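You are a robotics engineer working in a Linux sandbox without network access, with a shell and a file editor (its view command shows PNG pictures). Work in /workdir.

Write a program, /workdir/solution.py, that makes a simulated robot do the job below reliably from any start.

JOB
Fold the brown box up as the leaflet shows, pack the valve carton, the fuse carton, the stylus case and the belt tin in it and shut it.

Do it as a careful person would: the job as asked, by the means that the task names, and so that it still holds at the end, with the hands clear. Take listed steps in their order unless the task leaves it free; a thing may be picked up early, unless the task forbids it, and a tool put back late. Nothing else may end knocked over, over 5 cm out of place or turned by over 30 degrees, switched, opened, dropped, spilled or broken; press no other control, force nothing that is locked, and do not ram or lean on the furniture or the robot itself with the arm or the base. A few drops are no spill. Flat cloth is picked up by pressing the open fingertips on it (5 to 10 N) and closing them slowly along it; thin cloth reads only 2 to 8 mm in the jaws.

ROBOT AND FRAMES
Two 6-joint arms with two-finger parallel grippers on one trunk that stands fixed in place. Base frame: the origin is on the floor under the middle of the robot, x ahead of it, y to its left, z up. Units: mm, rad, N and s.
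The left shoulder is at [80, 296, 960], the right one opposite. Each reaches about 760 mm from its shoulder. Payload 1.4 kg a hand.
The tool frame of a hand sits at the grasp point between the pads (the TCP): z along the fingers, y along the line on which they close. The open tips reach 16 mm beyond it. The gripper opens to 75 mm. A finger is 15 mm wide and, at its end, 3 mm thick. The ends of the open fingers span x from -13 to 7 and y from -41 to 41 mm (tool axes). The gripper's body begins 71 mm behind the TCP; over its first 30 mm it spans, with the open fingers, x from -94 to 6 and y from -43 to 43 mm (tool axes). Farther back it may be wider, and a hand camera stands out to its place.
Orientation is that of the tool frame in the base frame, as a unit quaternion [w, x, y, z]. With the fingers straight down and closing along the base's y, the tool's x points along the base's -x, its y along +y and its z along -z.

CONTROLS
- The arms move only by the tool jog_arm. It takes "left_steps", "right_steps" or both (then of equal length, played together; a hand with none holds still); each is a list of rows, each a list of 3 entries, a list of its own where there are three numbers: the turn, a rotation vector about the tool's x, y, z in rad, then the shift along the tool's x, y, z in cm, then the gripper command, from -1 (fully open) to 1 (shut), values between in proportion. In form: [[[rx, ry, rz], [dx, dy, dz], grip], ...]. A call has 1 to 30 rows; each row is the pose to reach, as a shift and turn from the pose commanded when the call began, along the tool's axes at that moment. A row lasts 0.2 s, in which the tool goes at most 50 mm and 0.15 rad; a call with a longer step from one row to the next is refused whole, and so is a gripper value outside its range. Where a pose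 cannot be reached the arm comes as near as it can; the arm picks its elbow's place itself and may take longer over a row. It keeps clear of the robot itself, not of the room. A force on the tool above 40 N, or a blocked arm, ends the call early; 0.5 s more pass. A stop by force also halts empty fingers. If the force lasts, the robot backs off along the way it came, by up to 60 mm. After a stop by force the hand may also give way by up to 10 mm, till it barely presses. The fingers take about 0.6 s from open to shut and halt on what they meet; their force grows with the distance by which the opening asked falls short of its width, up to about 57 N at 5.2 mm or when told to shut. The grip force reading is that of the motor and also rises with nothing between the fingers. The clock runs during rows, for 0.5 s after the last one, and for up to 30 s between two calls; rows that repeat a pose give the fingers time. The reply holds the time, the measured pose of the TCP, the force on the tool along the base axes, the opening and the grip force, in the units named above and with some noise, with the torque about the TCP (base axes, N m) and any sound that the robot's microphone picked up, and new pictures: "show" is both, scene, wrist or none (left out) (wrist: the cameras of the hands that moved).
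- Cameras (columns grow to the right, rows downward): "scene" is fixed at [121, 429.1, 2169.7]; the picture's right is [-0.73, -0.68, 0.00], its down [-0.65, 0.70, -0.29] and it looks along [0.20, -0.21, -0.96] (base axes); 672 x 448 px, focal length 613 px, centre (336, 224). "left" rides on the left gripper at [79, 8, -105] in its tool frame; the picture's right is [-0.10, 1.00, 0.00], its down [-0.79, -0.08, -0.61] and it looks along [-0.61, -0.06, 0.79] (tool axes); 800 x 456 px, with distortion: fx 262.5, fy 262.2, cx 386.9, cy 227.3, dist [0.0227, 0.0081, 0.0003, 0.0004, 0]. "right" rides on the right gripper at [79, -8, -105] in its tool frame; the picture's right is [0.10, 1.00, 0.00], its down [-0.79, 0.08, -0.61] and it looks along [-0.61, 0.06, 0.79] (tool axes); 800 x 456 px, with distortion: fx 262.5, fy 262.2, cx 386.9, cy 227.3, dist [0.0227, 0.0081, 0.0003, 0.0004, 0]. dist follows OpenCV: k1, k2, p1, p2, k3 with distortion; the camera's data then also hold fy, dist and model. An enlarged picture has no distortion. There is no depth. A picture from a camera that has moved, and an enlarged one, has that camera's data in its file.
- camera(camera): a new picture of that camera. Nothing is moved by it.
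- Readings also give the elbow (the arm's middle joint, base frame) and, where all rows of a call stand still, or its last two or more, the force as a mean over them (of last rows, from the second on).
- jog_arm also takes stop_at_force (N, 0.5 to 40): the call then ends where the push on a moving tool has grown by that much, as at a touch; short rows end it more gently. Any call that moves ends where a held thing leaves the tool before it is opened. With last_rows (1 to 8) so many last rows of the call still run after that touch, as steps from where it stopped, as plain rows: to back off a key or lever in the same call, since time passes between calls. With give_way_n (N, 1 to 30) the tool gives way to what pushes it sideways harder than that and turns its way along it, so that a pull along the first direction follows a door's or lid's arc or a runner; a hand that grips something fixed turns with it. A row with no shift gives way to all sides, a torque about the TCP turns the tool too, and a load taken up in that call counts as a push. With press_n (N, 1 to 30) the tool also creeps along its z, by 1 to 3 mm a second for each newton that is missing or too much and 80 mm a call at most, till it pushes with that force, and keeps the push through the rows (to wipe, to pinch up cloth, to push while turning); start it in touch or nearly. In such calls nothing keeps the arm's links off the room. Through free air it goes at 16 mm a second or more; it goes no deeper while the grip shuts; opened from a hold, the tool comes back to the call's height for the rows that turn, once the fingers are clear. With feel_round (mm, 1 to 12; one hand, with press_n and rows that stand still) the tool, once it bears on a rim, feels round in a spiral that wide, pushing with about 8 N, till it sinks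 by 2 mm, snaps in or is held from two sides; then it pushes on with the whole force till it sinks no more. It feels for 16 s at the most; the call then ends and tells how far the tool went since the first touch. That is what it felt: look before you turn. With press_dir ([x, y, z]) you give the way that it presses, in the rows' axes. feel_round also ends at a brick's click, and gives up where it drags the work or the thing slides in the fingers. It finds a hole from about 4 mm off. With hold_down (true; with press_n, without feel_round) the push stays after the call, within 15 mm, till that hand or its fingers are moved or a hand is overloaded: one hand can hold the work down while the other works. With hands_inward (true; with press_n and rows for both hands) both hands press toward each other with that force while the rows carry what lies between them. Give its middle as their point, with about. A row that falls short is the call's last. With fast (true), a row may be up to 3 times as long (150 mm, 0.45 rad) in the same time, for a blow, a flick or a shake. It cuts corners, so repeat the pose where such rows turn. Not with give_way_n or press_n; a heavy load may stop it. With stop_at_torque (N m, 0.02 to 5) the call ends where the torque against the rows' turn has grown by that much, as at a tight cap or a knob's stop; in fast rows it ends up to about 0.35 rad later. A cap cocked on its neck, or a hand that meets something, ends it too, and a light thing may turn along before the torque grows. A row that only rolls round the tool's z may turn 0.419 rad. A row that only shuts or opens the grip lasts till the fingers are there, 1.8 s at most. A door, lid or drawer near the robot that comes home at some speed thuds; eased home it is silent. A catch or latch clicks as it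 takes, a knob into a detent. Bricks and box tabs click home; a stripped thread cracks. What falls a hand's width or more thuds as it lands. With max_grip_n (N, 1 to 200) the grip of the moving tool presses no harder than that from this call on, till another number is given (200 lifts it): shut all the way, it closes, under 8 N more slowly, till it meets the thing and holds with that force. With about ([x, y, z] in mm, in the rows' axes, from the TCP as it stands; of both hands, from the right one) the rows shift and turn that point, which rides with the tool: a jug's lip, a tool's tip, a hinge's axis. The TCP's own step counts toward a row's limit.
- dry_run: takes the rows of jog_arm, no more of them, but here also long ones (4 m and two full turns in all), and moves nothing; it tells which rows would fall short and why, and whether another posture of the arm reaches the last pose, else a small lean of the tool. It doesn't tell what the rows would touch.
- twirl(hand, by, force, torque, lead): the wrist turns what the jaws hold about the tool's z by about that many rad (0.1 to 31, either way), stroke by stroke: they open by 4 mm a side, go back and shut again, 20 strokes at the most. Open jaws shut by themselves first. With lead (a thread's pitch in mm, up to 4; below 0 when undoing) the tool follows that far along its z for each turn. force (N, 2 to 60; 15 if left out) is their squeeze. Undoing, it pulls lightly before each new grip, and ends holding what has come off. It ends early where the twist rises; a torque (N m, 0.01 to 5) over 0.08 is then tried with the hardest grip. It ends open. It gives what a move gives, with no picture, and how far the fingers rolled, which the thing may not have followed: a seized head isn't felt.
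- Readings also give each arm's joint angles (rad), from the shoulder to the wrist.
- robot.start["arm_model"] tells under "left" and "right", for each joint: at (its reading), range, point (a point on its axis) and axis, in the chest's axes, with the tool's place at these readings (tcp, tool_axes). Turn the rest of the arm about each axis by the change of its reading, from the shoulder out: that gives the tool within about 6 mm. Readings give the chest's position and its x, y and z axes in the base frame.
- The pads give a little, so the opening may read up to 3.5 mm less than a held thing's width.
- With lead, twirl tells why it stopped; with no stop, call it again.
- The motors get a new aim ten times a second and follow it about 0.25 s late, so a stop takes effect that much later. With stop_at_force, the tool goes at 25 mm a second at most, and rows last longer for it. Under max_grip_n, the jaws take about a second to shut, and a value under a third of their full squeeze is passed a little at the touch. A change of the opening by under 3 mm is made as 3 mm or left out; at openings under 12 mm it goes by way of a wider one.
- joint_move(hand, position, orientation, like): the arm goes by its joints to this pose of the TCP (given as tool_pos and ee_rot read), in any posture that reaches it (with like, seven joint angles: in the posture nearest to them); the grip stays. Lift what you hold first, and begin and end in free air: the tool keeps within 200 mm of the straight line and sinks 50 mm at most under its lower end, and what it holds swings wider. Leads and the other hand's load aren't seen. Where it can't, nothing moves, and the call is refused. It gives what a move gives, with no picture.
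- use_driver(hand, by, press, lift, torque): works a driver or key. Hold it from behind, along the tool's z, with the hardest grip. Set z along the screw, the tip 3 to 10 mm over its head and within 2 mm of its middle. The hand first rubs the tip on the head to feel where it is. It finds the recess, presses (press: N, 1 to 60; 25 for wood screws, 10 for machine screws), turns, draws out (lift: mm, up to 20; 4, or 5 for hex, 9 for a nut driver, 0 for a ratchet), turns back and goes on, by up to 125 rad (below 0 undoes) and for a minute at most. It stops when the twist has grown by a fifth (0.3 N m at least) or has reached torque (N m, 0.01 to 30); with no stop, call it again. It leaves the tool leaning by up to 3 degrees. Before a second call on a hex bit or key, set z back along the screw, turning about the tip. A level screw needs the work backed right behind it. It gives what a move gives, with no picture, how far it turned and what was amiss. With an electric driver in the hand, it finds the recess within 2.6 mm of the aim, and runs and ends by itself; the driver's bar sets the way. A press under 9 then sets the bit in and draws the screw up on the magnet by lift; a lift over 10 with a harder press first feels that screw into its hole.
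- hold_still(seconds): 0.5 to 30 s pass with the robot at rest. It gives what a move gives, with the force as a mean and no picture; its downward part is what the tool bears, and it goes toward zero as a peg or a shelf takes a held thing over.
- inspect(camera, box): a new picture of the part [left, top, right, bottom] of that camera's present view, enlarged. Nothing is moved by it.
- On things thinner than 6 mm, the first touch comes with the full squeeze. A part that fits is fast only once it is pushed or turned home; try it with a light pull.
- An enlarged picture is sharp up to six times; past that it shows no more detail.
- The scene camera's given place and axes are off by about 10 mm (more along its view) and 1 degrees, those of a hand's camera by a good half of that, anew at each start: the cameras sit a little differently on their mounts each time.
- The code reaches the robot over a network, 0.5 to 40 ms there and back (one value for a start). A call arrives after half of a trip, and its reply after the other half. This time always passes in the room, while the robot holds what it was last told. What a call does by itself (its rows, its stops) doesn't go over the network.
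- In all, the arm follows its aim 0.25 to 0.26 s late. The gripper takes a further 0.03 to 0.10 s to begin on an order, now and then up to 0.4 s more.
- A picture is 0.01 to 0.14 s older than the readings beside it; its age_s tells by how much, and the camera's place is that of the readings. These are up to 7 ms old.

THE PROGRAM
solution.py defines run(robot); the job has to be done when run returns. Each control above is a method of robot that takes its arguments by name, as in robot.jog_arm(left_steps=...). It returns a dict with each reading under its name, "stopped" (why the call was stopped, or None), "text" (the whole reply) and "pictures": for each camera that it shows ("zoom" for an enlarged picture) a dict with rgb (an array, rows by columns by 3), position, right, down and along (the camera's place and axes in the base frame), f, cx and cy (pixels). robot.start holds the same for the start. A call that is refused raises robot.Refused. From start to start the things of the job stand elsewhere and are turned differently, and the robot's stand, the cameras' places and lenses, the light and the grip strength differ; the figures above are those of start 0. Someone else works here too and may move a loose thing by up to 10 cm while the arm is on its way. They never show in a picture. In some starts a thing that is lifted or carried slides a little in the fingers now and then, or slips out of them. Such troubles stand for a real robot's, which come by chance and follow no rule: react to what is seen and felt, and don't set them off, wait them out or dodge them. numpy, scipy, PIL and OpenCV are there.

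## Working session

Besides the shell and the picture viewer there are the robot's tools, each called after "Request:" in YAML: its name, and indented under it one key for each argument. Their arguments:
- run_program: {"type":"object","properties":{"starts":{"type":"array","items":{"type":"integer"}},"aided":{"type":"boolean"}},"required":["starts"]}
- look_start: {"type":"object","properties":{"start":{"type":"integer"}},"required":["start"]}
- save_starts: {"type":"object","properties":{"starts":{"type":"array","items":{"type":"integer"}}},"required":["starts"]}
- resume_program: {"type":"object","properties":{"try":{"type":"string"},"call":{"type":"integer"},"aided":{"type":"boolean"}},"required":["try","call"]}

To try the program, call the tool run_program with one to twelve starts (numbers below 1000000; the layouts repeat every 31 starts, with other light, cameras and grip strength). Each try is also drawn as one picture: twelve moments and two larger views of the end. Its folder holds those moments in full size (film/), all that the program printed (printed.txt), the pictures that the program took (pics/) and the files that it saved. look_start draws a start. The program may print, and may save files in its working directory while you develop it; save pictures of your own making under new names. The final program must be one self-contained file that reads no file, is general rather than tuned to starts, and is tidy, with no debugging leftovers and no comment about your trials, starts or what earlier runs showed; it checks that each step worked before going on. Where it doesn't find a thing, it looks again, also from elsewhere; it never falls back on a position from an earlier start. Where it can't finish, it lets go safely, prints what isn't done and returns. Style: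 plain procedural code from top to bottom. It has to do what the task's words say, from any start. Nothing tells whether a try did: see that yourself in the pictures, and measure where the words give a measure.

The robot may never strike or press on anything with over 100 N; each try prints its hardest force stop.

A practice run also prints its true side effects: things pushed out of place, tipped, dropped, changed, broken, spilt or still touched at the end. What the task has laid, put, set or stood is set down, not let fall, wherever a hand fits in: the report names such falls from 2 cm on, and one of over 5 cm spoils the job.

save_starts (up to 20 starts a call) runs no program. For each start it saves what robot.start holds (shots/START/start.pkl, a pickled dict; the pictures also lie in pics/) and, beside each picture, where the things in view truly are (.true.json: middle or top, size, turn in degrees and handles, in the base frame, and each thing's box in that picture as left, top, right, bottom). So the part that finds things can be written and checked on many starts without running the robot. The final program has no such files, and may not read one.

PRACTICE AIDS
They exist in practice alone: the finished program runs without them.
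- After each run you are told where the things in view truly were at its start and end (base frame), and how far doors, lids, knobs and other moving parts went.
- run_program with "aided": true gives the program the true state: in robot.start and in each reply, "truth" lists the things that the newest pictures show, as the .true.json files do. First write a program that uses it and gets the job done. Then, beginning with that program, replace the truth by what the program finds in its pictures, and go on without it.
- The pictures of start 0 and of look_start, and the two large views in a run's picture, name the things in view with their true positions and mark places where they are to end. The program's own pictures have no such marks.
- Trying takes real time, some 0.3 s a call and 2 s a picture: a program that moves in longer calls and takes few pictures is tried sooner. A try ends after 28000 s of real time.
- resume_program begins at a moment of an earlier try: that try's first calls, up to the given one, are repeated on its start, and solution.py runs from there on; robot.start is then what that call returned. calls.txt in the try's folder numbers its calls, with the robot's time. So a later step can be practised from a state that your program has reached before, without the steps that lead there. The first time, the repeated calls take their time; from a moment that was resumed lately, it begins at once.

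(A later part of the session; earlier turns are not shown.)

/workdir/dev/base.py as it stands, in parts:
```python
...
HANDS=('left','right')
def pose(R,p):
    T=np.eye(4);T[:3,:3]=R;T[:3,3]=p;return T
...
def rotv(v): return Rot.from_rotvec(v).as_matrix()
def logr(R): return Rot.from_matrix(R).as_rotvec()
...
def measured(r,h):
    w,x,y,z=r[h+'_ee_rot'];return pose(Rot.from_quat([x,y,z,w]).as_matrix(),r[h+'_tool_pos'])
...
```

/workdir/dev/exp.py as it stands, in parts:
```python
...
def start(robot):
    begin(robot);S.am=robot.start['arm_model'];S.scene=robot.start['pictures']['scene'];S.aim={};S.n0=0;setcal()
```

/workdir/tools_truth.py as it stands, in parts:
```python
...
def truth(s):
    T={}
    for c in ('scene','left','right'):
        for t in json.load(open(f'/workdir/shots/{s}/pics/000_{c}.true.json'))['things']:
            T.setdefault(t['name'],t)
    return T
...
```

View /workdir/pics/leaf.png

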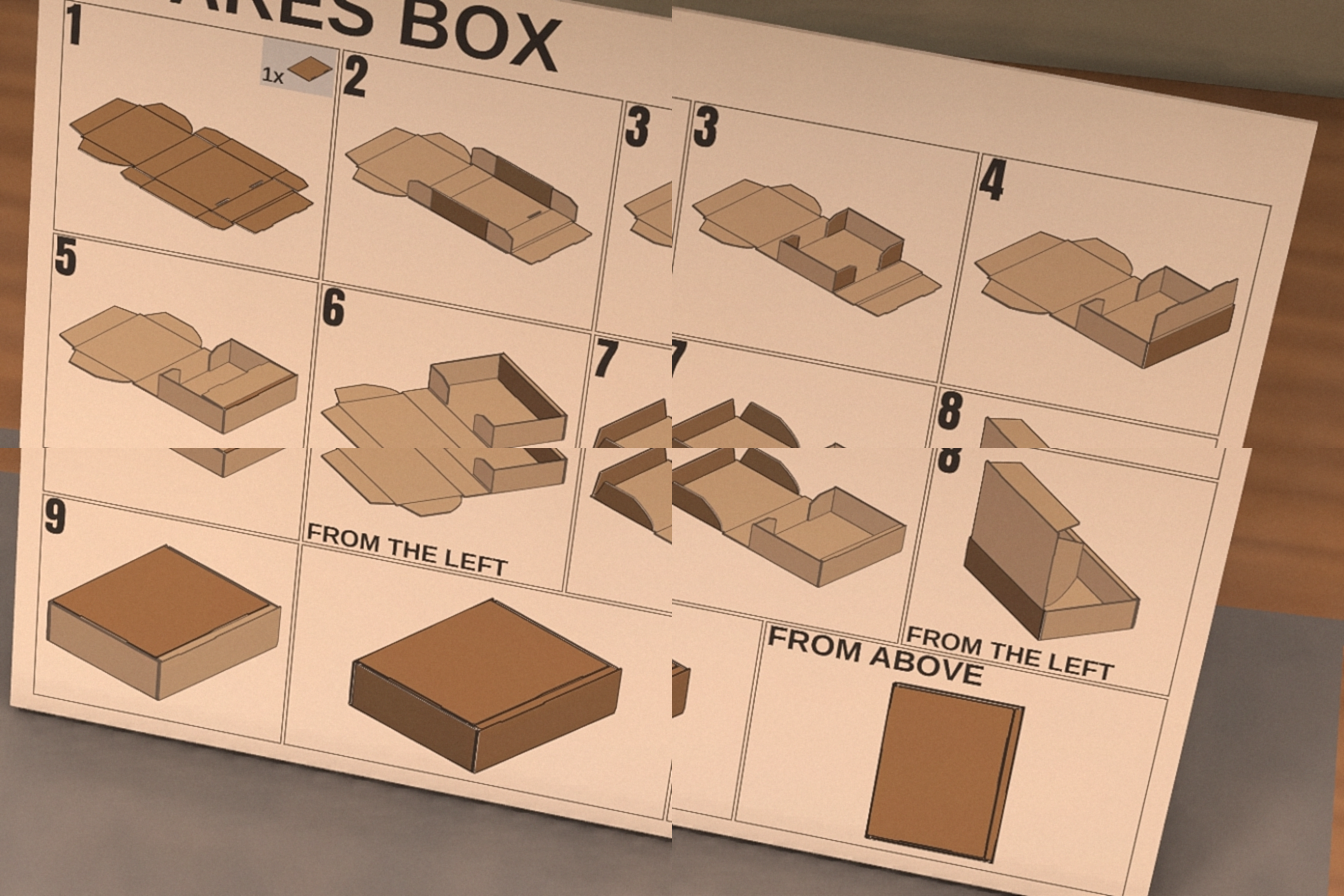

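View /workdir/runs/013_start2/film.png

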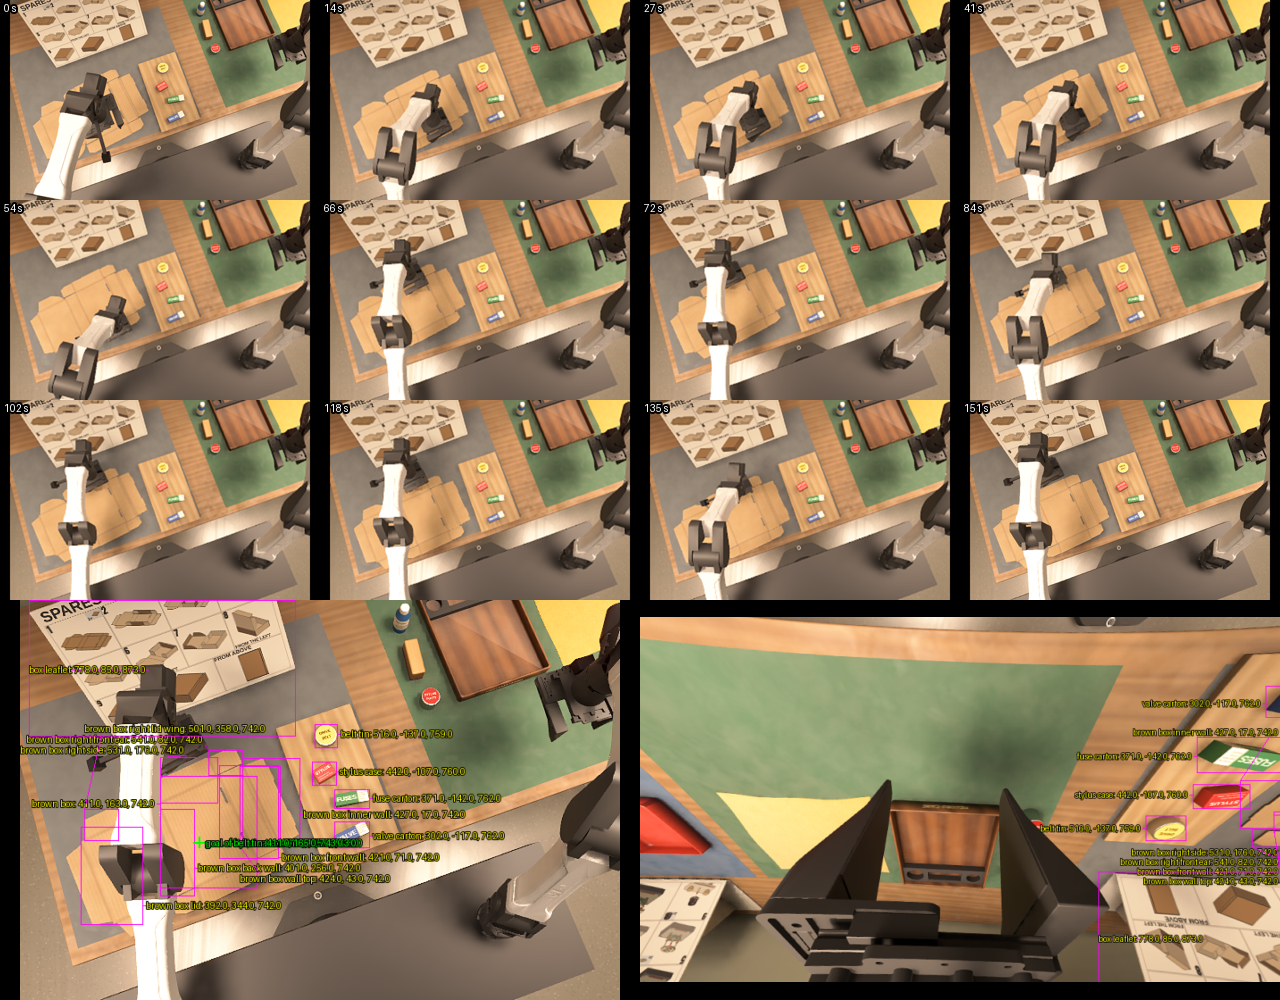

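```bash
cd /workdir; cat runs/013_start2/printed.txt; python3 -c "
import pickle,pprint
s=pickle.load(open('shots/2/start.pkl','rb'))
print(s.keys())
pprint.pprint(s['arm_model'],width=200,compact=True)
"; cat shots/2/pics/000_scene.true.json | head -c 3000
```

```text
#3 land gap 74.7 gf 0.0 phi -1.5 d 14.8 zi 0.6 F [-2.8  0.3 23. ] left side 0.1
#4 pinch gap 64.0 gf 7.9 phi -2.1 d 12.4 zi 0.8 F [-1.8 -0.8 21.1] left side 0.2
#5 tilt th28 g59.2 gap 60.3 gf 7.0 phi 19.8 d 11.9 zi 0.2 F [-1.9 -0.8 19.7] left side 30.0
#6 open gap 75.1 gf 0.0 phi -2.5 d 19.8 zi 8.1 F [ 4.6 -3.7 -2.5] left side 8.7
#7 land gap 74.7 gf 0.1 phi -1.6 d 15.9 zi 0.5 F [-3.3  0.6 23. ] left side 8.7
#8 pinch gap 63.6 gf 13.1 phi -1.7 d 11.2 zi 1.2 F [-0.4 -3.  19.6] left side 9.4
#9 tilt th42 g56.4 gap 51.1 gf 5.2 phi 25.9 d 3.8 zi 0.2 F [ 1.4 -0.9 17.2] left side 42.3
#10 open gap 74.7 gf 0.0 phi -2.6 d 19.1 zi 7.7 F [ 2.4 -1.2 -0.4] left side 16.3
#11 land gap 74.7 gf 0.0 phi -1.1 d 15.6 zi 0.7 F [-2.9 -1.7 23.5] left side 16.3
#12 pinch gap 65.9 gf 5.0 phi -2.0 d 13.7 zi 0.8 F [-0.3 -2.2 21.6] left side 16.3
#13 tilt th52 g55.9 gap 42.5 gf 18.2 phi 27.1 d -0.7 zi 0.5 F [-0.7 -0.7 18.7] left side 46.9
#14 open gap 75.1 gf 0.1 phi -2.8 d 19.4 zi 8.0 F [ 2.  -1.5  0.6] left side 21.1
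#15 straddle gap 52.9 gf 0.1 phi -0.1 d 4.0 zi 6.2 F [-0.6  0.3 -0.5] left side 21.1
#16 shut gap 25.2 gf 10.5 phi 1.2 d 7.3 zi 12.4 F [-1.4 -0.2  6. ] left side 31.3
#17 over gap 24.8 gf 9.5 phi 24.8 d 10.7 zi 16.1 F [-2.4  1.3  7.9] left side 54.2
#18 back gap 22.6 gf 11.3 phi 0.6 d 6.0 zi 14.6 F [-1.9 -1.3  1.9] left side 33.1
#20 up gap 29.6 gf 0.1 phi 0.1 d 15.0 zi 80.4 F [ 0.6  0.9 -1.9] left side 21.7
LS22 box459,165,742,y9,t0
  ik short left 25.2 [114.   10.   58.4] [ 0.3  1.3  0.4  1.4  1.6 -1.1]
  ik short left 12.6 [114.   10.    6.4] [ 0.3  1.4  0.5  1.3  1.6 -1.1]
  ik short left 12.0 [114.   10.    1.4] [ 0.3  1.4  0.5  1.3  1.6 -1.1]
#24 land gap 74.7 gf 0.2 phi -2.5 d 37.0 zi -3.6 F [-0.3 -1.2 23.2] right side -0.2
  stopped: stopped in row 19 (left hand): the arm was blocked (hand on something outside); the commanded pose is now the measured one
#25 pinch gap 31.8 gf 0.0 phi 0.5 d -1.2 zi 1.9 F [2.2 0.  1. ] right side 0.1
  ik short left 2.8 [121.1  10.   -2.1] [ 0.3  1.5  0.3  1.3  1.6 -1.1]
#27 tilt th22 g46.9 gap 0.0 gf 22.2 phi 16.3 d -5.9 zi -6.0 F [-0.6  0.1 26.6] right side 0.0
  ik short left 11.5 [114.   10.    1.7] [ 0.3  1.3  0.6  1.3  1.6 -1.1]
#28 open gap 74.4 gf 0.1 phi 0.4 d 25.1 zi 6.2 F [-9.7  4.3  4.4] right side 0.0
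  ik short left 10.3 [113.   10.   -4.3] [ 0.3  1.3  0.6  1.2  1.6 -1.1]
#30 land gap 74.4 gf 0.1 phi -2.4 d 36.6 zi -6.3 F [ 4.6 -1.3 24.8] right side 0.1
  stopped: stopped in row 20 (left hand): the arm was blocked (hand on something outside); the commanded pose is now the measured one
#31 pinch gap 53.6 gf 5.5 phi -1.6 d 19.0 zi 0.8 F [ 5.4 -1.5  3.8] right side 0.9
#33 tilt th38 g64.0 gap 0.0 gf 11.8 phi 24.0 d -3.6 zi -5.7 F [ 0.1 -0.2 23.3] right side -0.1
  ik short left 13.2 [114.   10.    1.7] [ 0.3  1.6  0.   1.5  1.6 -1.1]
#34 open gap 74.7 gf 0.0 phi 1.7 d 13.2 zi 10.4 F [-6.5  2.7  3.5] right side -0.0
  ik short left 12.4 [113.   10.   -4.3] [ 0.3  1.4  0.4  1.3  1.6 -1.1]
#36 land gap 74.4 gf 0.1 phi -1.5 d 26.6 zi -3.8 F [ 2.2  1.  27.5] right side -0.1
  ik short left 5.2 [107.1  10.   -4.3] [ 0.3  1.4  0.5  1.3  1.6 -1.1]
#37 pinch gap 59.9 gf 4.9 phi -3.0 d 29.2 zi -6.6 F [ 2.5 -1.6 24.6] right side -0.1
#38 tilt th44 g72.0 gap 0.0 gf 18.6 phi 17.9 d 30.3 zi -5.6 F [-3.5 -1.1 28.5] right side -0.1
  ik short left 13.2 [114.   10.    1.7] [ 0.3  1.6  0.   1.5  1.6 -1.1]
#39 open gap 74.7 gf 0.1 phi 2.0 d 12.5 zi 12.3 F [-5.6  2.4  5.4] right side -0.0
  ik short left 21.3 [120.5  10.    1.4] [ 0.3  1.4  0.4  1.3  1.6 -1.1]
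#40 straddle gap 55.9 gf 0.0 phi 1.1 d 7.7 zi 13.2 F [-3.7  2.   7.4] right side -0.0
#41 shut gap 0.7 gf 0.1 phi -0.5 d 2.3 zi 0.7 F [-11.    6.8   2. ] right side -0.1
#42 over gap 0.0 gf 6.4 phi 23.5 d 0.6 zi 2.4 F [-0.2 -1.   5. ] right side -0.1
#43 back gap 0.0 gf 5.9 phi -0.2 d 0.4 zi 1.2 F [ 5.5 -3.5  1.4] right side -0.0
#45 up gap 30.0 gf 0.0 phi -0.6 d 17.1 zi 75.7 F [-9.4  4.  -0.7] right side -0.0
RB1 box411,163,742,y6,t0
dict_keys(['stopped', 'text', 'time', 'left_tool_pos', 'left_ee_rot', 'left_contact_force', 'left_torque', 'left_finger_gap', 'left_gripper_force', 'left_joint angles', 'left_elbow', 'right_tool_pos', 'right_ee_rot', 'right_contact_force', 'right_torque', 'right_finger_gap', 'right_gripper_force', 'right_joint angles', 'right_elbow', 'chest position', 'chest axes', 'pictures', 'arm_model'])
{'left': {'at': [0.54402, 0.27751, 0.0, 1.49645, 1.36118, 1.56102, 0.54158],
          'axis': [[0.0, 0.0, -1.0], [0.5176, 0.8556, 0.0], [0.0, 0.0, 0.0], [0.5176, 0.8556, 0.0], [0.5176, 0.8556, 0.0], [0.8556, -0.5176, 0.0065], [-0.0005, 0.0117, 0.9999]],
          'point': [[60.0, 300.0, -40.9], [77.1, 289.6, 0.0], [77.1, 289.6, 0.0], [139.0, 252.2, 253.9], [354.6, 121.7, 263.2], [388.9, 101.0, 189.5], [355.1, 121.1, 153.9]],
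          'range': [[-2.58309, 3.01942], [-1.53589, 2.05949], [0.0, 0.0], [0.03491, 3.05433], [-1.53589, 1.53589], [0.03491, 3.10669], [-2.05949, 2.05949]],
          'slides': [False, False, False, False, False, False, False],
          'tcp': [311.2, 119.6, 22.9],
          'tool_axes': [[-1.0, 0.0025, -0.0005], [0.0025, 0.9999, -0.0117], [0.0005, -0.0117, -0.9999]]},
 'right': {'at': [-0.6264, 0.42464, 0.0, 1.41494, 1.28753, 1.59314, -0.62378],
           'axis': [[0.0, 0.0, 1.0], [0.5863, 0.8101, 0.0], [0.0, 0.0, 0.0], [0.5863, 0.8101, 0.0], [0.5863, 0.8101, 0.0], [-0.81, 0.5862, -0.0145], [-0.0014, -0.0266, -0.9996]],
           'point': [[60.0, -300.0, -40.9], [76.2, -311.7, 0.0], [76.2, -311.7, 0.0], [164.3, -375.5, 240.6], [368.6, -523.3, 233.4], [401.4, -547.1, 159.9], [369.4, -524.9, 124.1]],
           'range': [[-2.58309, 3.01942], [-1.53589, 2.05949], [0.0, 0.0], [0.03491, 3.05433], [-1.53589, 1.53589], [0.03491, 3.10669], [-2.05949, 2.05949]],
           'slides': [False, False, False, False, False, False, False],
           'tcp': [325.2, -528.2, -6.8],
           'tool_axes': [[-1.0, 0.0028, 0.0013], [0.0028, 0.9996, -0.0266], [-0.0014, -0.0266, -0.9996]]}}
{"time_s": 0.0, "things": [{"name": "brown box", "centre": [432.0, 160.0, 741.0], "size": [193.0, 138.0, 3.0], "yaw": 8.0, "tilt": 0, "foot_top_z": [740.0, 743.0], "box": [196, 186, 264, 311]}, {"name": "valve carton", "centre": [302.0, -117.0, 762.0], "size": [68.0, 24.0, 24.0], "yaw": -84.0, "tilt": 0, "foot_top_z": [750.0, 774.0], "box": [352, 248, 391, 277]}, {"name": "brown box inside", "top": [432.0, 162.0, 743.0], "size": [166.0, 101.0], "yaw": 8.0}, {"name": "fuse carton", "centre": [371.0, -142.0, 762.0], "size": [68.0, 24.0, 24.0], "yaw": -99.0, "tilt": 0, "foot_top_z": [750.0, 774.0], "box":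 [352, 212, 391, 233]}, {"name": "stylus case", "centre": [442.0, -107.0, 760.0], "size": [42.0, 30.0, 20.0], "yaw": -78.0, "tilt": 0, "foot_top_z": [750.0, 770.0], "box": [327, 181, 354, 207]}, {"name": "belt tin", "centre": [516.0, -137.0, 759.0], "size": [47.0, 47.0, 19.0], "yaw": -90.0, "tilt": 0, "foot_top_z": [750.0, 769.0], "box": [330, 139, 355, 165]}, {"name": "brown box left side", "centre": [313.0, 143.0, 741.0], "moves": "turns", "axis": [-0.14, 0.99, 0.0], "pivot": [337.0, 146.0, 741.0], "now": 0.0, "shut_open": [90.0, 0.0], "box": [198, 277, 274, 331]}, {"name": "brown box left front ear", "centre": [327.0, 49.0, 741.0], "handles": [[339.0, 28.0, 741.0]], "moves": "turns", "axis": [-0.99, -0.14, 0.0], "pivot": [322.0, 78.0, 741.0], "now": -0.0, "shut_open": [90.0, 0.0], "box": [263, 263, 300, 299]}, {"name": "brown box left back ear", "centre": [300.0, 235.0, 741.0], "handles": [[307.0, 256.0, 741.0]], "moves": "turns", "axis": [0.99, 0.14, 0.0], "pivot": [303.0, 208.0, 741.0], "now": 0.0, "shut_open": [90.0, 0.0], "box": [171, 311, 206, 342]}, {"name": "brown box front wall", "centre": [446.0, 68.0, 741.0], "moves": "turns", "axis": [-0.99, -0.14, 0.0], "pivot": [442.0, 92.0, 741.0], "now": -0.0, "shut_open": [90.0, 0.0], "box": [219, 174, 288, 276]}, {"name": "brown box wall top", "centre": [449.0, 40.0, 741.0], "moves": "turns", "axis": [-0.99, -0.14, 0.0], "pivot": [449.0, 44.0, 741.0], "now": -0.0, "shut_open": [90.0, 0.0], "box": [243, 175, 289, 262]}, {"name": "brown box back wall", "centre": [419.0, 252.0, 741.0], "moves": "turns", "axis": [0.99, 0.14, 0.0], "pivot": [423.0, 228.0, 741.0], "now": -0.0, "shut_open": [90.0, 0.0], "box": [167, 309, 196, 323]}, {"name": "brown box inner wall", "centre": [453.0, 14.0, 741.0], "handles": [[455.0, -2.0, 741.0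]], "moves": "turns", "axis": [-0.99, -0.14, 0.0], "pivot": [450.0, 37.0, 741.0], "now": -0.0, "shut_open": [90.0, 0.0], "box": [245, 165, 311, 261]}, {"name": "brown box left lid wing", "centre": [298.0, 327.0, 741.0], "handles": [[282.0, 336.0, 741.0]], "moves": "turns", "axis": [-0.14, 0.99, 0.0], "pivot": [316.0, 326.0, 741.0], "now": 0.0, "shut_open": [90.0, 0.0], "box": [152, 323, 170, 355]}, {"name": "putty tin", "centre": [520.0, -375.0, 757.0], "size": [40.0, 40.0, 34.0], "yaw": -100.0, "tilt": 0, "foot_top_z": [740.0, 774.0], "box": [447, 98, 471, 124]}, {"name": "brown 
```

```bash
cd /workdir; cat tools_truth.py; python3 -c "
from tools_truth import *
import numpy as np
names={}
for s in range(31):
    T=truth(s)
    for k in T: names[k]=names.get(k,0)+1
print(names)
for s in range(31):
    T=truth(s);b=T.get('brown box')
    o=f\"{s:2d} box {b['centre'][0]:.0f},{b['centre'][1]:.0f} y{b['yaw']:.0f}\" if b else f'{s} nobox'
    for k in ('order board','box leaflet','valve carton','fuse carton','stylus case','belt tin'):
        t=T.get(k)
        if t: o+=f\" | {k[:5]} {t['centre'][0]:.0f},{t['centre'][1]:.0f}\"+(f\" y{t['yaw']:.0f}\" if k[0] in 'ob' and k!='belt tin' else '')
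    print(o)
"
```

```text
import json,pickle,numpy as np
def truth(s):
    T={}
    for c in ('scene','left','right'):
        for t in json.load(open(f'/workdir/shots/{s}/pics/000_{c}.true.json'))['things']:
            T.setdefault(t['name'],t)
    return T
if __name__=='__main__':
  for s in range(31):
    T=truth(s); st=pickle.load(open(f'shots/{s}/start.pkl','rb'))
    b=T.get('brown box',{})
    print(s,b.get('centre'),b.get('size'),b.get('yaw'),[ (n[:2],T[n]['centre'],T[n]['yaw']) for n in ('valve carton','fuse carton','stylus case','belt tin') if n in T], st['chest position'], np.round(st['pictures']['scene']['position']))
{'brown box': 31, 'valve carton': 31, 'brown box inside': 31, 'fuse carton': 31, 'stylus case': 31, 'belt tin': 31, 'brown box left side': 31, 'brown box left back ear': 30, 'brown box left front ear': 31, 'brown box back wall': 31, 'brown box left lid wing': 20, 'brown box front wall': 31, 'brown box wall top': 31, 'brown box inner wall': 30, 'brown box lid': 16, 'brown box right side': 15, 'putty tin': 11, 'record brush': 2, 'order board': 15, 'brown box right front ear': 11, 'wooden case': 1, 'brown box lid flap': 1, 'brown box right back ear': 3}
 0 box 520,294 y29 | valve 431,-20 | fuse  498,-52 | stylu 571,-24 | belt  642,-62
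 1 box 474,260 y-11 | valve 323,-82 | fuse  393,-107 | stylu 463,-71 | belt  538,-101
 2 box 432,160 y8 | valve 302,-117 | fuse  371,-142 | stylu 442,-107 | belt  516,-137
 3 box 390,222 y-18 | order 365,-153 y1 | valve 357,-269 | fuse  381,-198 | stylu 345,-129 | belt  374,-53
 4 box 544,254 y30 | order 518,-128 y-124 | valve 428,-56 | fuse  472,-116 | stylu 550,-125 | belt  596,-192
 5 box 442,9 y-7 | order 433,-310 y95 | valve 548,-310 | fuse  476,-291 | stylu 409,-332 | belt  332,-309
 6 box 475,269 y-13 | valve 328,-46 | fuse  397,-74 | stylu 469,-42 | belt  542,-75
 7 box 497,162 y1 | order 480,-97 y91 | valve 595,-106 | fuse  525,-82 | stylu 455,-118 | belt  380,-89
 8 box 425,156 y-23 | order 436,-192 y104 | valve 550,-174 | fuse  476,-167 | stylu 416,-217 | belt  336,-206
 9 box 482,141 y-2 | valve 364,-198 | fuse  436,-216 | stylu 502,-175 | belt  580,-197
10 box 431,222 y-14 | order 442,-123 y-95 | valve 328,-103 | fuse  395,-134 | stylu 468,-105 | belt  540,-142
11 box 476,35 y-13 | order 477,-293 y-114 | valve 376,-237 | fuse  430,-288 | stylu 508,-284 | belt  565,-342
12 box 450,280 y-3 | valve 303,-31 | fuse  371,-60 | stylu 443,-29 | belt  517,-63
13 box 435,200 y39 | order 477,-174 y-93 | valve 363,-157 | fuse  432,-186 | stylu 503,-155 | belt  577,-189
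14 box 387,265 y-10 | valve 322,-25 | fuse  382,-69 | stylu 459,-56 | belt  522,-106
15 box 505,92 y29 | valve 640,-262 | fuse  571,-235 | stylu 500,-268 | belt  426,-237
16 box 440,136 y15 | order 484,-153 y-92 | valve 369,-139 | fuse  438,-166 | stylu 510,-134 | belt  584,-167
17 box 508,149 y14 | valve 352,-202 | fuse  423,-225 | stylu 491,-188 | belt  567,-215
18 box 387,125 y-5 | order 543,-248 y85 | valve 657,-267 | fuse  589,-236 | stylu 516,-266 | belt  444,-230
19 box 379,262 y21 | valve 489,-73 | fuse  418,-51 | stylu 350,-88 | belt  274,-61
20 box 463,122 y-25 | valve 359,-190 | fuse  427,-220 | stylu 499,-190 | belt  572,-225
21 box 483,174 y13 | valve 644,-190 | fuse  571,-177 | stylu 508,-223 | belt  429,-206
22 box 507,144 y-23 | valve 597,-176 | fuse  533,-139 | stylu 458,-160 | belt  390,-116
23 box 438,115 y24 | valve 326,-165 | fuse  392,-200 | stylu 466,-175 | belt  536,-215
24 box 513,82 y11 | order 456,-261 y-2 | valve 443,-376 | fuse  470,-306 | stylu 437,-235 | belt  469,-161
25 box 397,125 y6 | order 378,-194 y104 | valve 492,-175 | fuse  418,-168 | stylu 359,-219 | belt  279,-209
26 box 357,230 y-8 | order 396,-72 y-89 | valve 281,-64 | fuse  351,-88 | stylu 420,-52 | belt  496,-81
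27 box 494,203 y-13 | order 526,-162 y-109 | valve 421,-115 | fuse  479,-161 | stylu 556,-151 | belt  617,-204
28 box 432,262 y-38 | valve 362,-67 | fuse  428,-102 | stylu 502,-76 | belt  573,-116
29 box 519,194 y20 | order 495,-153 y-86 | valve 379,-152 | fuse  451,-171 | stylu 518,-131 | belt  595,-155
30 box 415,112 y-19 | valve 325,-222 | fuse  396,-244 | stylu 465,-206 | belt  541,-233
```

```bash
cd /workdir; cat dev/mont.py dev/crop.py; python3 dev/mont.py pics/m.png 4 0.55 $(for s in 0 1 3 4 5 6 7 8 9 10 11 12 13 14 15 16; do echo shots/$s/pics/000_scene.png; done)
```

```text
import sys,cv2,numpy as np
# mont.py out cols scale files...
out,cols,sc=sys.argv[1],int(sys.argv[2]),float(sys.argv[3]);fs=sys.argv[4:]
ims=[cv2.resize(cv2.imread(f),None,fx=sc,fy=sc,interpolation=cv2.INTER_AREA) for f in fs]
h=max(i.shape[0] for i in ims);w=max(i.shape[1] for i in ims);rows=-(-len(ims)//cols);o=np.zeros((rows*h,cols*w,3),'u1')
for k,(i,f) in enumerate(zip(ims,fs)):
    i=i.copy();cv2.putText(i,f.split('/')[-1][:-4],(4,14),0,.5,(0,255,255),1);o[k//cols*h:k//cols*h+i.shape[0],k%cols*w:k%cols*w+i.shape[1]]=i
cv2.imwrite(out,o)
import sys,cv2,numpy as np
# crop.py x0 y0 x1 y1 scale cols files
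x0,y0,x1,y1=map(int,sys.argv[1:5]);sc=float(sys.argv[5]);cols=int(sys.argv[6]);fs=sys.argv[7:]
ims=[cv2.resize(cv2.imread(f)[y0:y1,x0:x1],None,fx=sc,fy=sc,interpolation=cv2.INTER_CUBIC) for f in fs]
h,w=ims[0].shape[:2];o=np.zeros((-(-len(ims)//cols)*h,cols*w,3),'u1')
for k,(i,f) in enumerate(zip(ims,fs)):
    cv2.putText(i,f.split('/')[-1][:-4],(4,14),0,.5,(0,255,255),1);o[k//cols*h:k//cols*h+h,k%cols*w:k%cols*w+w]=i
cv2.imwrite('/workdir/pics/m.png',o)
```

View /workdir/pics/m.png

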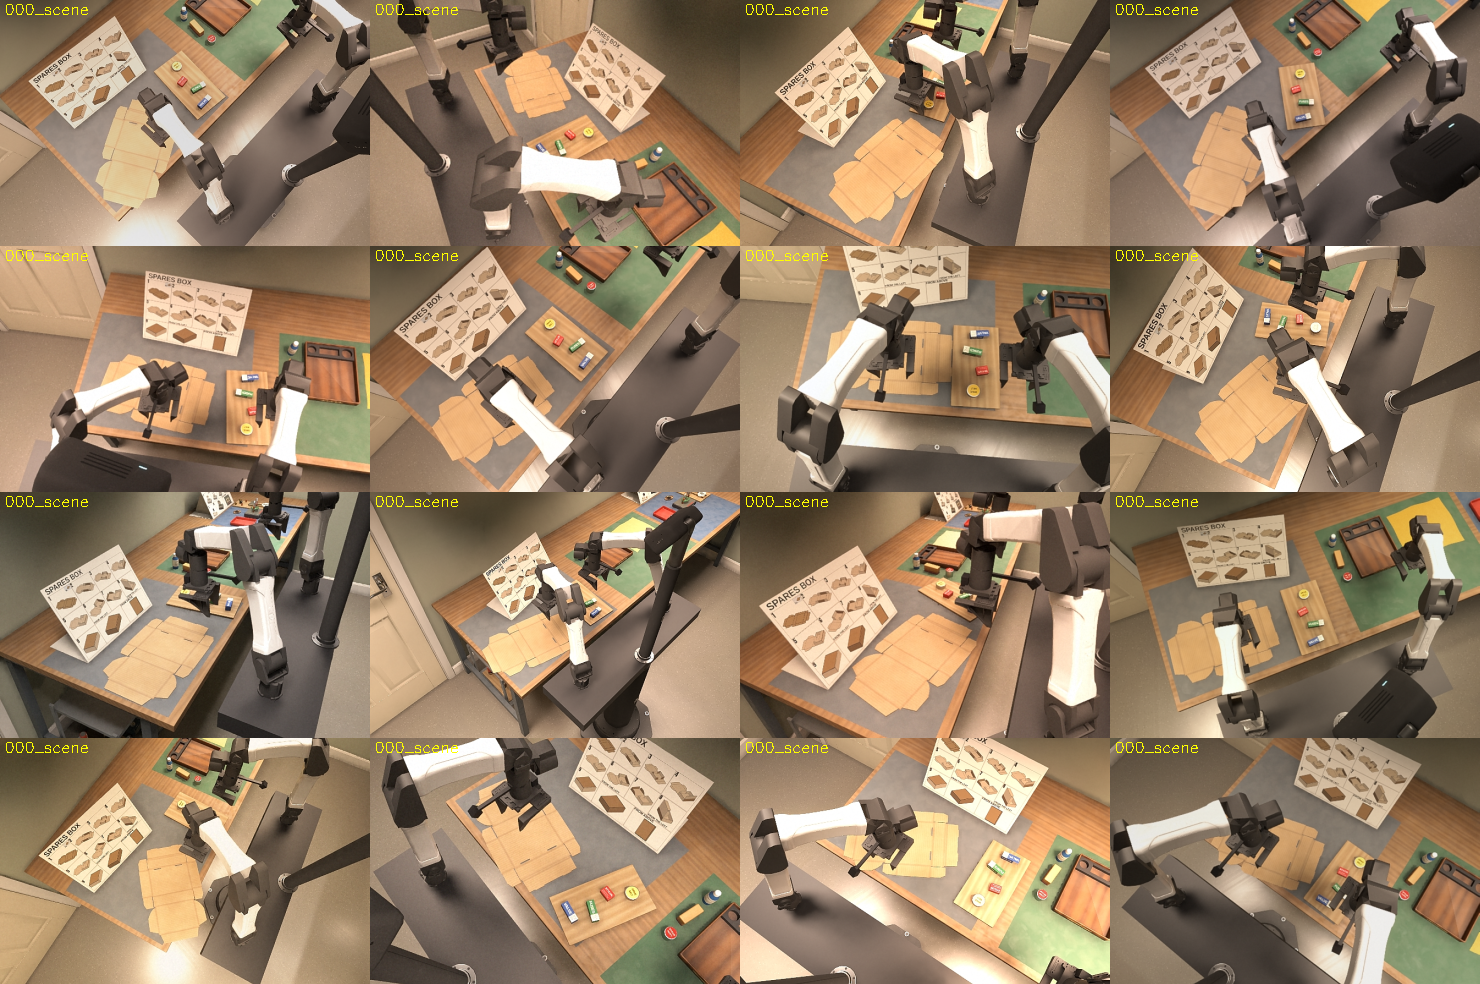

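```bash
cd /workdir; cat > dev/kin0.py <<'E'
import sys;sys.path.insert(0,'/workdir/dev')
from base import *
from scipy.optimize import least_squares
np.set_printoptions(precision=3)
def R3(ax,a):
    v=np.zeros(3);v[ax]=a;return rotv(v)
def afk(h,q,p,s5,s6):
    s=1 if h=='left' else -1
    A=R3(2,-s*q[0]);P=np.array([p[0],s*p[1],p[2]])+A@[p[3],0,0]
    P=P+A@R3(1,q[1])@[0,0,p[4]]+A@R3(1,q[1]+q[2]-p[6])@[0,0,p[5]]
    A=A@R3(1,q[1]+q[2]+q[3]);P=P+A@[0,0,p[7]]
    A=A@R3(0,s5*s*(q[4]-np.pi/2))@R3(2,s6*s*q[5]);return pose(A,P+A@[p[8],p[10],p[9]])
D=[]
for f in ('runs/005_start2','runs/013_start2','runs/003_start5','runs/008_start2'):
    try: L=pickle.load(open(f+'/log.pkl','rb'))
    except Exception as e: print(e);continue
    for n,c,r in L:
        if 'left_tool_pos' in r:
            for h in HANDS:D.append((h,np.array(r[h+'_joint angles'])[J],measured(r,h)))
for s in range(31):
    r=pickle.load(open(f'shots/{s}/start.pkl','rb'))
    for h in HANDS:D.append((h,np.array(r[h+'_joint angles'])[J],measured(r,h)))
print(len(D))
for s5 in (1,-1):
  for s6 in (1,-1):
    def f(p):
        o=[]
        for h,q,M in D:
            T=afk(h,q,p,s5,s6);o+=[T[:3,3]-M[:3,3],logr(T[:3,:3]@M[:3,:3].T)*100]
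        return np.concatenate(o)
    x0=[60,300,960,20,264,252.2,.24,73.7,44,166.6,0]
    if np.abs(f(x0)).max()>20:continue
    s=least_squares(f,x0);print(s5,s6,s.x,s.fun.reshape(-1,6).std(0),abs(s.fun).max(),abs(f(x0)).max())
print([pickle.load(open(f'shots/{s}/start.pkl','rb'))['chest position'] for s in range(31)])
E
python3 dev/kin0.py
```

```text
[Errno 2] No such file or directory: 'runs/003_start5/log.pkl'
254
-1 -1 [ 60.038 300.02  960.407  20.06  263.891 252.176   0.24   74.578  43.899 166.04   -0.041] [0.223 0.241 0.222 0.1   0.105 0.103] 0.8427937192501673 0.9027918348999435
[[-0.2, 0.0, 959.7], [-0.0, -0.0, 960.1], [-0.0, -0.2, 960.0], [0.1, -0.2, 960.1], [0.2, 0.1, 960.1], [-0.0, -0.3, 960.0], [-0.2, 0.1, 959.9], [0.0, 0.0, 960.0], [0.1, -0.0, 959.8], [0.1, 0.1, 960.0], [-0.0, 0.1, 959.9], [0.1, -0.0, 960.0], [-0.1, 0.1, 960.1], [0.1, 0.0, 960.1], [-0.0, 0.0, 959.9], [0.2, -0.1, 959.9], [0.1, -0.0, 960.0], [-0.1, 0.1, 960.2], [-0.1, -0.0, 960.1], [-0.0, -0.1, 960.1], [-0.1, 0.2, 959.9], [-0.0, 0.1, 960.1], [-0.1, 0.1, 959.9], [0.0, -0.0, 960.0], [0.0, 0.0, 959.9], [-0.1, -0.0, 960.1], [0.1, -0.0, 960.1], [-0.1, -0.1, 960.1], [-0.0, 0.0, 960.1], [-0.0, 0.1, 959.8], [-0.2, 0.0, 960.1]]
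```

```bash
cd /workdir; cat > dev/kin.py <<'E'
import numpy as np, pickle, time, cv2
from scipy.spatial.transform import Rotation as Rot
np.set_printoptions(precision=1,suppress=True,linewidth=200)
HANDS=('left','right');SIDE={'left':1,'right':-1}
def pose(R,p):
    T=np.eye(4);T[:3,:3]=R;T[:3,3]=p;return T
def inv(T): return pose(T[:3,:3].T,-T[:3,:3].T@T[:3,3])
def ap(T,P): return np.asarray(P,float)@T[:3,:3].T+T[:3,3]
def rotv(v): return cv2.Rodrigues(np.asarray(v,float))[0]
def logr(R): return Rot.from_matrix(R).as_rotvec()
def Rx(a): c,s=np.cos(a),np.sin(a);return np.array([[1,0,0],[0,c,-s],[0,s,c]])
def Ry(a): c,s=np.cos(a),np.sin(a);return np.array([[c,0,s],[0,1,0],[-s,0,c]])
def Rz(a): c,s=np.cos(a),np.sin(a);return np.array([[c,-s,0],[s,c,0],[0,0,1]])
rad=np.radians;deg=np.degrees
def rz(d): return Rz(rad(d))
def ry(d): return Ry(rad(d))
def rx(d): return Rx(rad(d))
DOWN=np.diag([-1.,1,-1]);J=[0,1,3,4,5,6]
LO=np.array([-2.583,-1.536,.035,-1.536,.035,-2.059]);HI=np.array([3.019,2.059,3.054,1.536,3.107,2.059])
UP,FORE,BEND,LINK,HAND=263.9,252.2,.240,74.6,np.array([43.9,0,166.0])
TIP=pose(np.eye(3),[0,0,16])
def chain(h,q):
    s=SIDE[h];A=Rz(-s*q[0]);P0=np.array([60,300*s,960.4]);P1=P0+20*A[:,0]
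    P2=P1+UP*(A@Ry(q[1]))[:,2];P3=P2+FORE*(A@Ry(q[1]+q[2]-BEND))[:,2]
    B=A@Ry(q[1]+q[2]+q[3]);P4=P3+LINK*B[:,2];R=B@Rx(-s*(q[4]-np.pi/2))@Rz(-s*q[5])
    return pose(R,P4+R@HAND),np.array([P0,P1,P2,P3,P4,P4]),np.array([[0,0,-s],A[:,1],A[:,1],A[:,1],-s*B[:,0],-s*R[:,2]])
def fk(h,q): return chain(h,q)[0]
def jac(h,q,p):
    _,pt,ax=chain(h,q);return np.r_[np.cross(ax,p-pt).T,ax.T]
def ik(h,T):
    """joint angles and the margin (rad) to the nearest limit; negative: out of reach"""
    s=SIDE[h];R=T[:3,:3];W=T[:3,3]-R@HAND-[60,300*s,960.4];az=np.arctan2(W[1],W[0]);A=Rz(az);z=A.T@R[:,2]
    pitch=np.arctan2(z[0],z[2])%(2*np.pi);tilt=-np.arcsin(np.clip(z[1],-1,1));X=(A@Ry(pitch)@Rx(tilt)).T@R[:,0]
    r=np.hypot(W[0],W[1])-20-LINK*np.sin(pitch);u=W[2]-LINK*np.cos(pitch)
    c=(r*r+u*u-UP**2-FORE**2)/(2*UP*FORE);e=np.arccos(np.clip(c,-1,1))
    q1=np.arctan2(r,u)-np.arctan2(FORE*np.sin(e),UP+FORE*np.cos(e));q2=e+BEND
    q=np.array([-s*az,q1,q2,pitch-q1-q2,np.pi/2-s*tilt,-s*np.arctan2(X[1],X[0])])
    return q,min((q-LO).min(),(HI-q).min(),(1-c)*2-.06)
def tool(p,cam,lean=0,toward=0):
    """fingertip pose; cam: azimuth of the camera side; the hand leans by lean degrees toward that azimuth"""
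    a=rad(toward);return pose(rotv(rad(lean)*np.array([-np.sin(a),np.cos(a),0]))@rz(cam-180)@DOWN,p)
E
cat > /tmp/t.py <<'E'
import sys;sys.path.insert(0,'/workdir/dev')
from kin import *
rng=np.random.default_rng(0)
for h in HANDS:
    for _ in range(3):
        q=np.array([.3,.8,1.5,.9,1.3,.5])+rng.normal(0,.2,6);print(abs(ik(h,fk(h,q))[0]-q).max(),end=' ')
print()
for z in (745,780):
 for cam in (180,90):
  print('z',z,'cam',cam,'(radial=+x): r: lean range away(+)/toward(-), sideways')
  for r in (100,150,200,250,300,350,400,450,500,550,600,650,700):
    ok=[l for l in range(-85,86,5) if ik('left',tool([60+r,300,z],cam,l,0)@inv(TIP))[1]>.06]
    ok2=[l for l in range(-85,86,5) if ik('left',tool([60+r,300,z],cam,l,90)@inv(TIP))[1]>.06]
    print(r,(min(ok),max(ok)) if ok else None,(min(ok2),max(ok2)) if ok2 else None,end=' | ')
  print()
E
python3 /tmp/t.py
```

```text
5.551115123125783e-16 3.3306690738754696e-16 6.661338147750939e-16 6.661338147750939e-16 5.551115123125783e-16 2.220446049250313e-16 
z 745 cam 180 (radial=+x): r: lean range away(+)/toward(-), sideways
100 (-5, 80) (-85, 85) | 150 (-15, 65) (-85, 85) | 200 (-25, 55) (-80, 80) | 250 (-35, 45) (-75, 75) | 300 (-55, 35) (-70, 70) | 350 (-60, 25) (-65, 65) | 400 (-65, 15) (-60, 60) | 450 (-70, 5) (-40, 40) | 500 (-75, -5) None | 550 (-80, -15) None | 600 (-85, -30) None | 650 (-85, -40) None | 700 (-85, -55) None | 
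z 745 cam 90 (radial=+x): r: lean range away(+)/toward(-), sideways
100 (-85, 75) (-85, 25) | 150 (-85, 65) (-85, 30) | 200 (-20, 55) (-85, 35) | 250 (-30, 45) (-80, 40) | 300 (-45, 40) (-75, 40) | 350 (-50, 30) (-70, 45) | 400 (-60, 20) (-65, 50) | 450 (-65, 15) (-55, 50) | 500 (-70, 5) (-30, 45) | 550 (-75, -10) None | 600 (-85, -20) None | 650 (-85, -30) None | 700 (-85, -45) None | 
z 780 cam 180 (radial=+x): r: lean range away(+)/toward(-), sideways
100 (-10, 75) (-85, 85) | 150 (-20, 65) (-80, 80) | 200 (-30, 50) (-75, 75) | 250 (-40, 40) (-75, 75) | 300 (-50, 30) (-70, 70) | 350 (-60, 25) (-65, 65) | 400 (-65, 15) (-60, 60) | 450 (-70, 5) (-40, 40) | 500 (-75, -5) None | 550 (-80, -20) None | 600 (-85, -30) None | 650 (-85, -40) None | 700 (-85, -55) None | 
z 780 cam 90 (radial=+x): r: lean range away(+)/toward(-), sideways
100 (-85, 75) (-85, 25) | 150 (-85, 60) (-85, 30) | 200 (-20, 50) (-85, 35) | 250 (-30, 45) (-75, 40) | 300 (-45, 35) (-75, 40) | 350 (-55, 30) (-70, 45) | 400 (-60, 20) (-60, 50) | 450 (-65, 10) (-55, 50) | 500 (-70, 0) (-30, 45) | 550 (-80, -10) None | 600 (-85, -20) None | 650 (-85, -30) None | 700 (-85, -45) None | 
```

```bash
cd /workdir; cat > dev/x.py <<'E'
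class S: pass
KP=np.array([80,80,80,18,11,11.]);FRIC=rad([.15,.42,.42,.42,.3,.22])
def measured(r,h):
    w,x,y,z=r[h+'_ee_rot'];return pose(Rot.from_quat([x,y,z,w]).as_matrix(),r[h+'_tool_pos'])
def begin(robot,cmd=None):
    S.robot=robot;S.last=robot.start;S.log=[('start',{},robot.start)]
    S.cmd={h:measured(robot.start,h) for h in HANDS};S.grip={h:1-2*min(75,robot.start[h+'_finger_gap'])/75 for h in HANDS}
    S.truth={};note(robot.start);S.aim={};S.n0=0;S.scene=robot.start['pictures'].get('scene');setcal()
def note(r):
    for t in r.get('truth',[]): S.truth[t['name']]=t
def call(name,**k):
    r=getattr(S.robot,name)(**k);note(r)
    if 'left_tool_pos' in r:S.last=r
    S.log.append((name,{h:S.cmd[h].copy() for h in HANDS},r))
    if r.get('stopped'):print('  stopped:',r['stopped'])
    for kk in r:
        if 'out of reach' in kk or 'sound' in kk or 'heard' in kk: print('  ',kk,r[kk])
    return r
def between(A,B,s): return pose(A[:3,:3]@rotv(s*logr(A[:3,:3].T@B[:3,:3])),A[:3,3]+s*(B[:3,3]-A[:3,3]))
def nsteps(A,B,v,w=.12): return max(1,int(np.ceil(max(np.linalg.norm(B[:3,3]-A[:3,3])/v,np.linalg.norm(logr(A[:3,:3].T@B[:3,:3]))/w))))
def gcmd(gap): return float(np.clip(1-2*gap/75,-1,1))
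def save(): pickle.dump(S.log,open('log.pkl','wb'))
def move(v=35,hold=0,show=None,gap=None,opts={},**paths):
    rows={h:[] for h in paths};cur={h:S.cmd[h] for h in paths};N=max(len(p) for p in paths.values())
    if gap is not None and not isinstance(gap,dict): gap={h:gap for h in paths}
    for i in range(N):
        nxt={h:p[min(i,len(p)-1)] for h,p in paths.items()};n=max(nsteps(cur[h],nxt[h],v) for h in paths)
        for h in paths:
            if gap and h in gap: S.grip[h]=gcmd(gap[h][min(i,len(gap[h])-1)] if isinstance(gap[h],list) else gap[h])
            rows[h]+=[(between(cur[h],nxt[h],(k+1)/n),S.grip[h]) for k in range(n)]
        cur=nxt
    for h in paths: rows[h]+=rows[h][-1:]*hold
    n=len(rows[h])
    for a in range(0,n,30):
        k=dict(opts)
        for h in paths:
            I=inv(S.cmd[h]);k[h+'_steps']=[[logr((I@T)[:3,:3]).tolist(),((I@T)[:3,3]/10).tolist(),g] for T,g in rows[h][a:a+30]]
            S.cmd[h]=rows[h][a:a+30][-1][0]
        if show and a+30>=n:k['show']=show
        r=call('jog_arm',**k)
        if any('out of reach' in kk for kk in r):save();raise RuntimeError('short')
        if r['stopped']:
            for h in paths:S.cmd[h]=measured(r,h)
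            break
    return r
def qnow(h): return np.array(S.last[h+'_joint angles'])[J]
def tocmd(h,Ts,f=None):
    q=qnow(h)+S.dq[h];out=[]
    for T in Ts:
        q0=q;W=S.B@T;q,e=ik(h,W@inv(TIP))
        if e<0:print('  ik short',h,round(e,2),T[:3,3],q)
        d=FRIC*np.clip((q-q0)/rad(.15),-1,1)
        if f is not None: d=d+jac(h,q,W[:3,3])[:3].T@(S.B[:3,:3]@f)/1000/KP
        out.append(fk(h,q-S.dq[h]+d))
    return out
def tipnow(h): return inv(S.B)@fk(h,qnow(h)+S.dq[h])@TIP
SH={'left side':'LS','right side':'RS','left front ear':'LF','left back ear':'LB','right front ear':'RF','right back ear':'RB','front wall':'FW','wall top':'WT','inner wall':'IW','back wall':'BW','lid':'LID','left lid wing':'LW','right lid wing':'RW','lid flap':'FL'}
def ang(k):
    n=[a for a,b in SH.items() if b==k][0];v=[t['now'] for t in S.last['truth'] if t['name']=='brown box '+n];return v[0] if v else None
def state():
    T={t['name']:t for t in S.last.get('truth',[])}
    s=' '.join(f"{v}{T['brown box '+k]['now']:.0f}" for k,v in SH.items() if 'brown box '+k in T and abs(T['brown box '+k]['now'])>.5)
    b=T.get('brown box');return s+(f" box{b['centre'][0]:.0f},{b['centre'][1]:.0f},{b['centre'][2]:.0f},y{b['yaw']:.0f},t{b['tilt']}" if b else '')
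def go(tag=None,f={},**k):
    for h in HANDS:
        if h in k:
            Ts=k[h] if isinstance(k[h],list) else [k[h]];S.aim[h]=Ts[-1];k[h]=tocmd(h,Ts,f.get(h))
    r=move(**k)
    if tag is not None:
        print(f"#{len(S.log)-1+S.n0}",tag,' '.join(f"{h[0].upper()} d{tipnow(h)[:3,3]-S.aim[h][:3,3]} F{np.round(S.B[:3,:3].T@r[h+'_contact_force']).astype(int)} g{r[h+'_finger_gap']}/{r[h+'_gripper_force']:.0f}" for h in HANDS if h in k),state())
    return r
def zoomat(P,half,cam='scene'):
    p=S.scene;d=(S.B@np.r_[P,1])[:3]-p['position'];z=d@p['along'];u=d@p['right']/z*p['f']+p['cx'];v=d@p['down']/z*p['f']+p['cy'];s=half/z*p['f']
    H,W=p['rgb'].shape[:2];w=s*1.5;u=np.clip(u,w,W-w);v=np.clip(v,s,H-s)
    return call('inspect',camera=cam,box=[int(u-w),int(v-s),int(u+w),int(v+s)])
def resetbox():
    b=S.truth['brown box'];c=np.array(b['centre'][:2]);S.B=pose(rz(b['yaw']+.3),[c[0]-1,c[1]+1.9,740])
def setcal():
    S.dq={'left':rad([-1.38,1.05,-1.35,2.24,-1.02,2.19]),'right':rad([0.86,-0.22,1.08,-1.14,1.19,3.48])}
    S.B=pose(rz(8.6),[431,161.9,740])
Z=np.array([0,0,1.])
def azv(a): return np.array([np.cos(rad(a)),np.sin(rad(a)),0])
E
cat > dev/e6.py <<'E'
def run(robot):
    begin(robot);h='left';cam=90;out=180;L=48;H=np.array([-96.5,0,0]);u=azv(out)
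    def P(d,zi,g,phi):
        a=rad(phi);return tool(H+u*(-d+g/2*np.cos(a))+[0,0,zi+g/2*np.sin(a)],cam,phi,out+180)
    def G(th,r): return tool(H+[0,0,1.4]+r*(Z*np.sin(rad(th))+u*np.cos(rad(th))),cam,th-90,out+180)
    d=20;F={h:[0,0,-24]}
    go(left=P(d,60,75,-2.5),gap=75,hold=1,opts={'max_grip_n':200})
    go(left=P(d,8,75,-2.5),v=15,hold=2)
    go('land',left=P(d,3,75,-2.5),f=F,v=3,hold=2);d=15;z=1.5
    go('pinch',left=P(d,z,63,-2.5),f=F,gap=0,v=1,hold=3,opts={'max_grip_n':11});d=12.5
    path=[]
    for phi in np.linspace(-2.5,30,9)[1:]:
        a=rad(phi+2.5);th=a+np.arcsin(d*np.sin(a)/L);g=d*np.cos(a)+L*np.cos(th-a);path.append(P(d,z,g,phi))
    go('tilt',left=path,f=F,v=3)
    go('open',left=P(20,z+8,75,30),gap=75,v=10,hold=1);t0=ang('LS')
    lam=20;e=H+u*L*np.cos(rad(t0))+Z*L*np.sin(rad(t0))
    def O(p,g): return tool(p+g/2*(-u*np.cos(rad(lam))+Z*np.sin(rad(lam))),cam,-lam,out+180)
    a=e[2]/np.cos(rad(lam));tip=e-u*e[2]*np.tan(rad(lam));tip[2]=1
    go(left=O(tip+u*10+Z*20,55),gap=55,v=15,opts={'max_grip_n':200})
    go('down',left=O(tip+u*8,55),v=5,hold=1)
    g1=a/np.tan(rad(t0+lam))+3
    go('touch',left=O(tip,g1),gap=g1,v=4,hold=2)
    go('shut',left=G(90-lam,L-a-2),gap=0,v=7,hold=3)
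    for th in (90,110,125,138):
        go(f'to{th}',left=[G(t,L-a-2) for t in np.linspace(th-20,th,3)],v=4,hold=1)
        go('open',left=G(th,L-a-2),gap=75,hold=4);t=max(ang('LS'),65)
        go('clear',left=G(t,L-a-2),v=8,hold=2);resetbox()
        if th==90:a=30
        go(left=G(t,L-a-2),v=8,hold=1)
        go('regrip',left=G(t,L-a-2),gap=0,hold=4)
    go(left=G(90,L-a-2),gap=40,hold=2);go('up',left=G(90,100),hold=2)
    save()
E
cat mk.sh; ./mk.sh dev/kin.py dev/x.py dev/e6.py
```

```text
#!/bin/bash
cd /workdir; cat "$@" > solution.py; python3 -m py_compile solution.py
```

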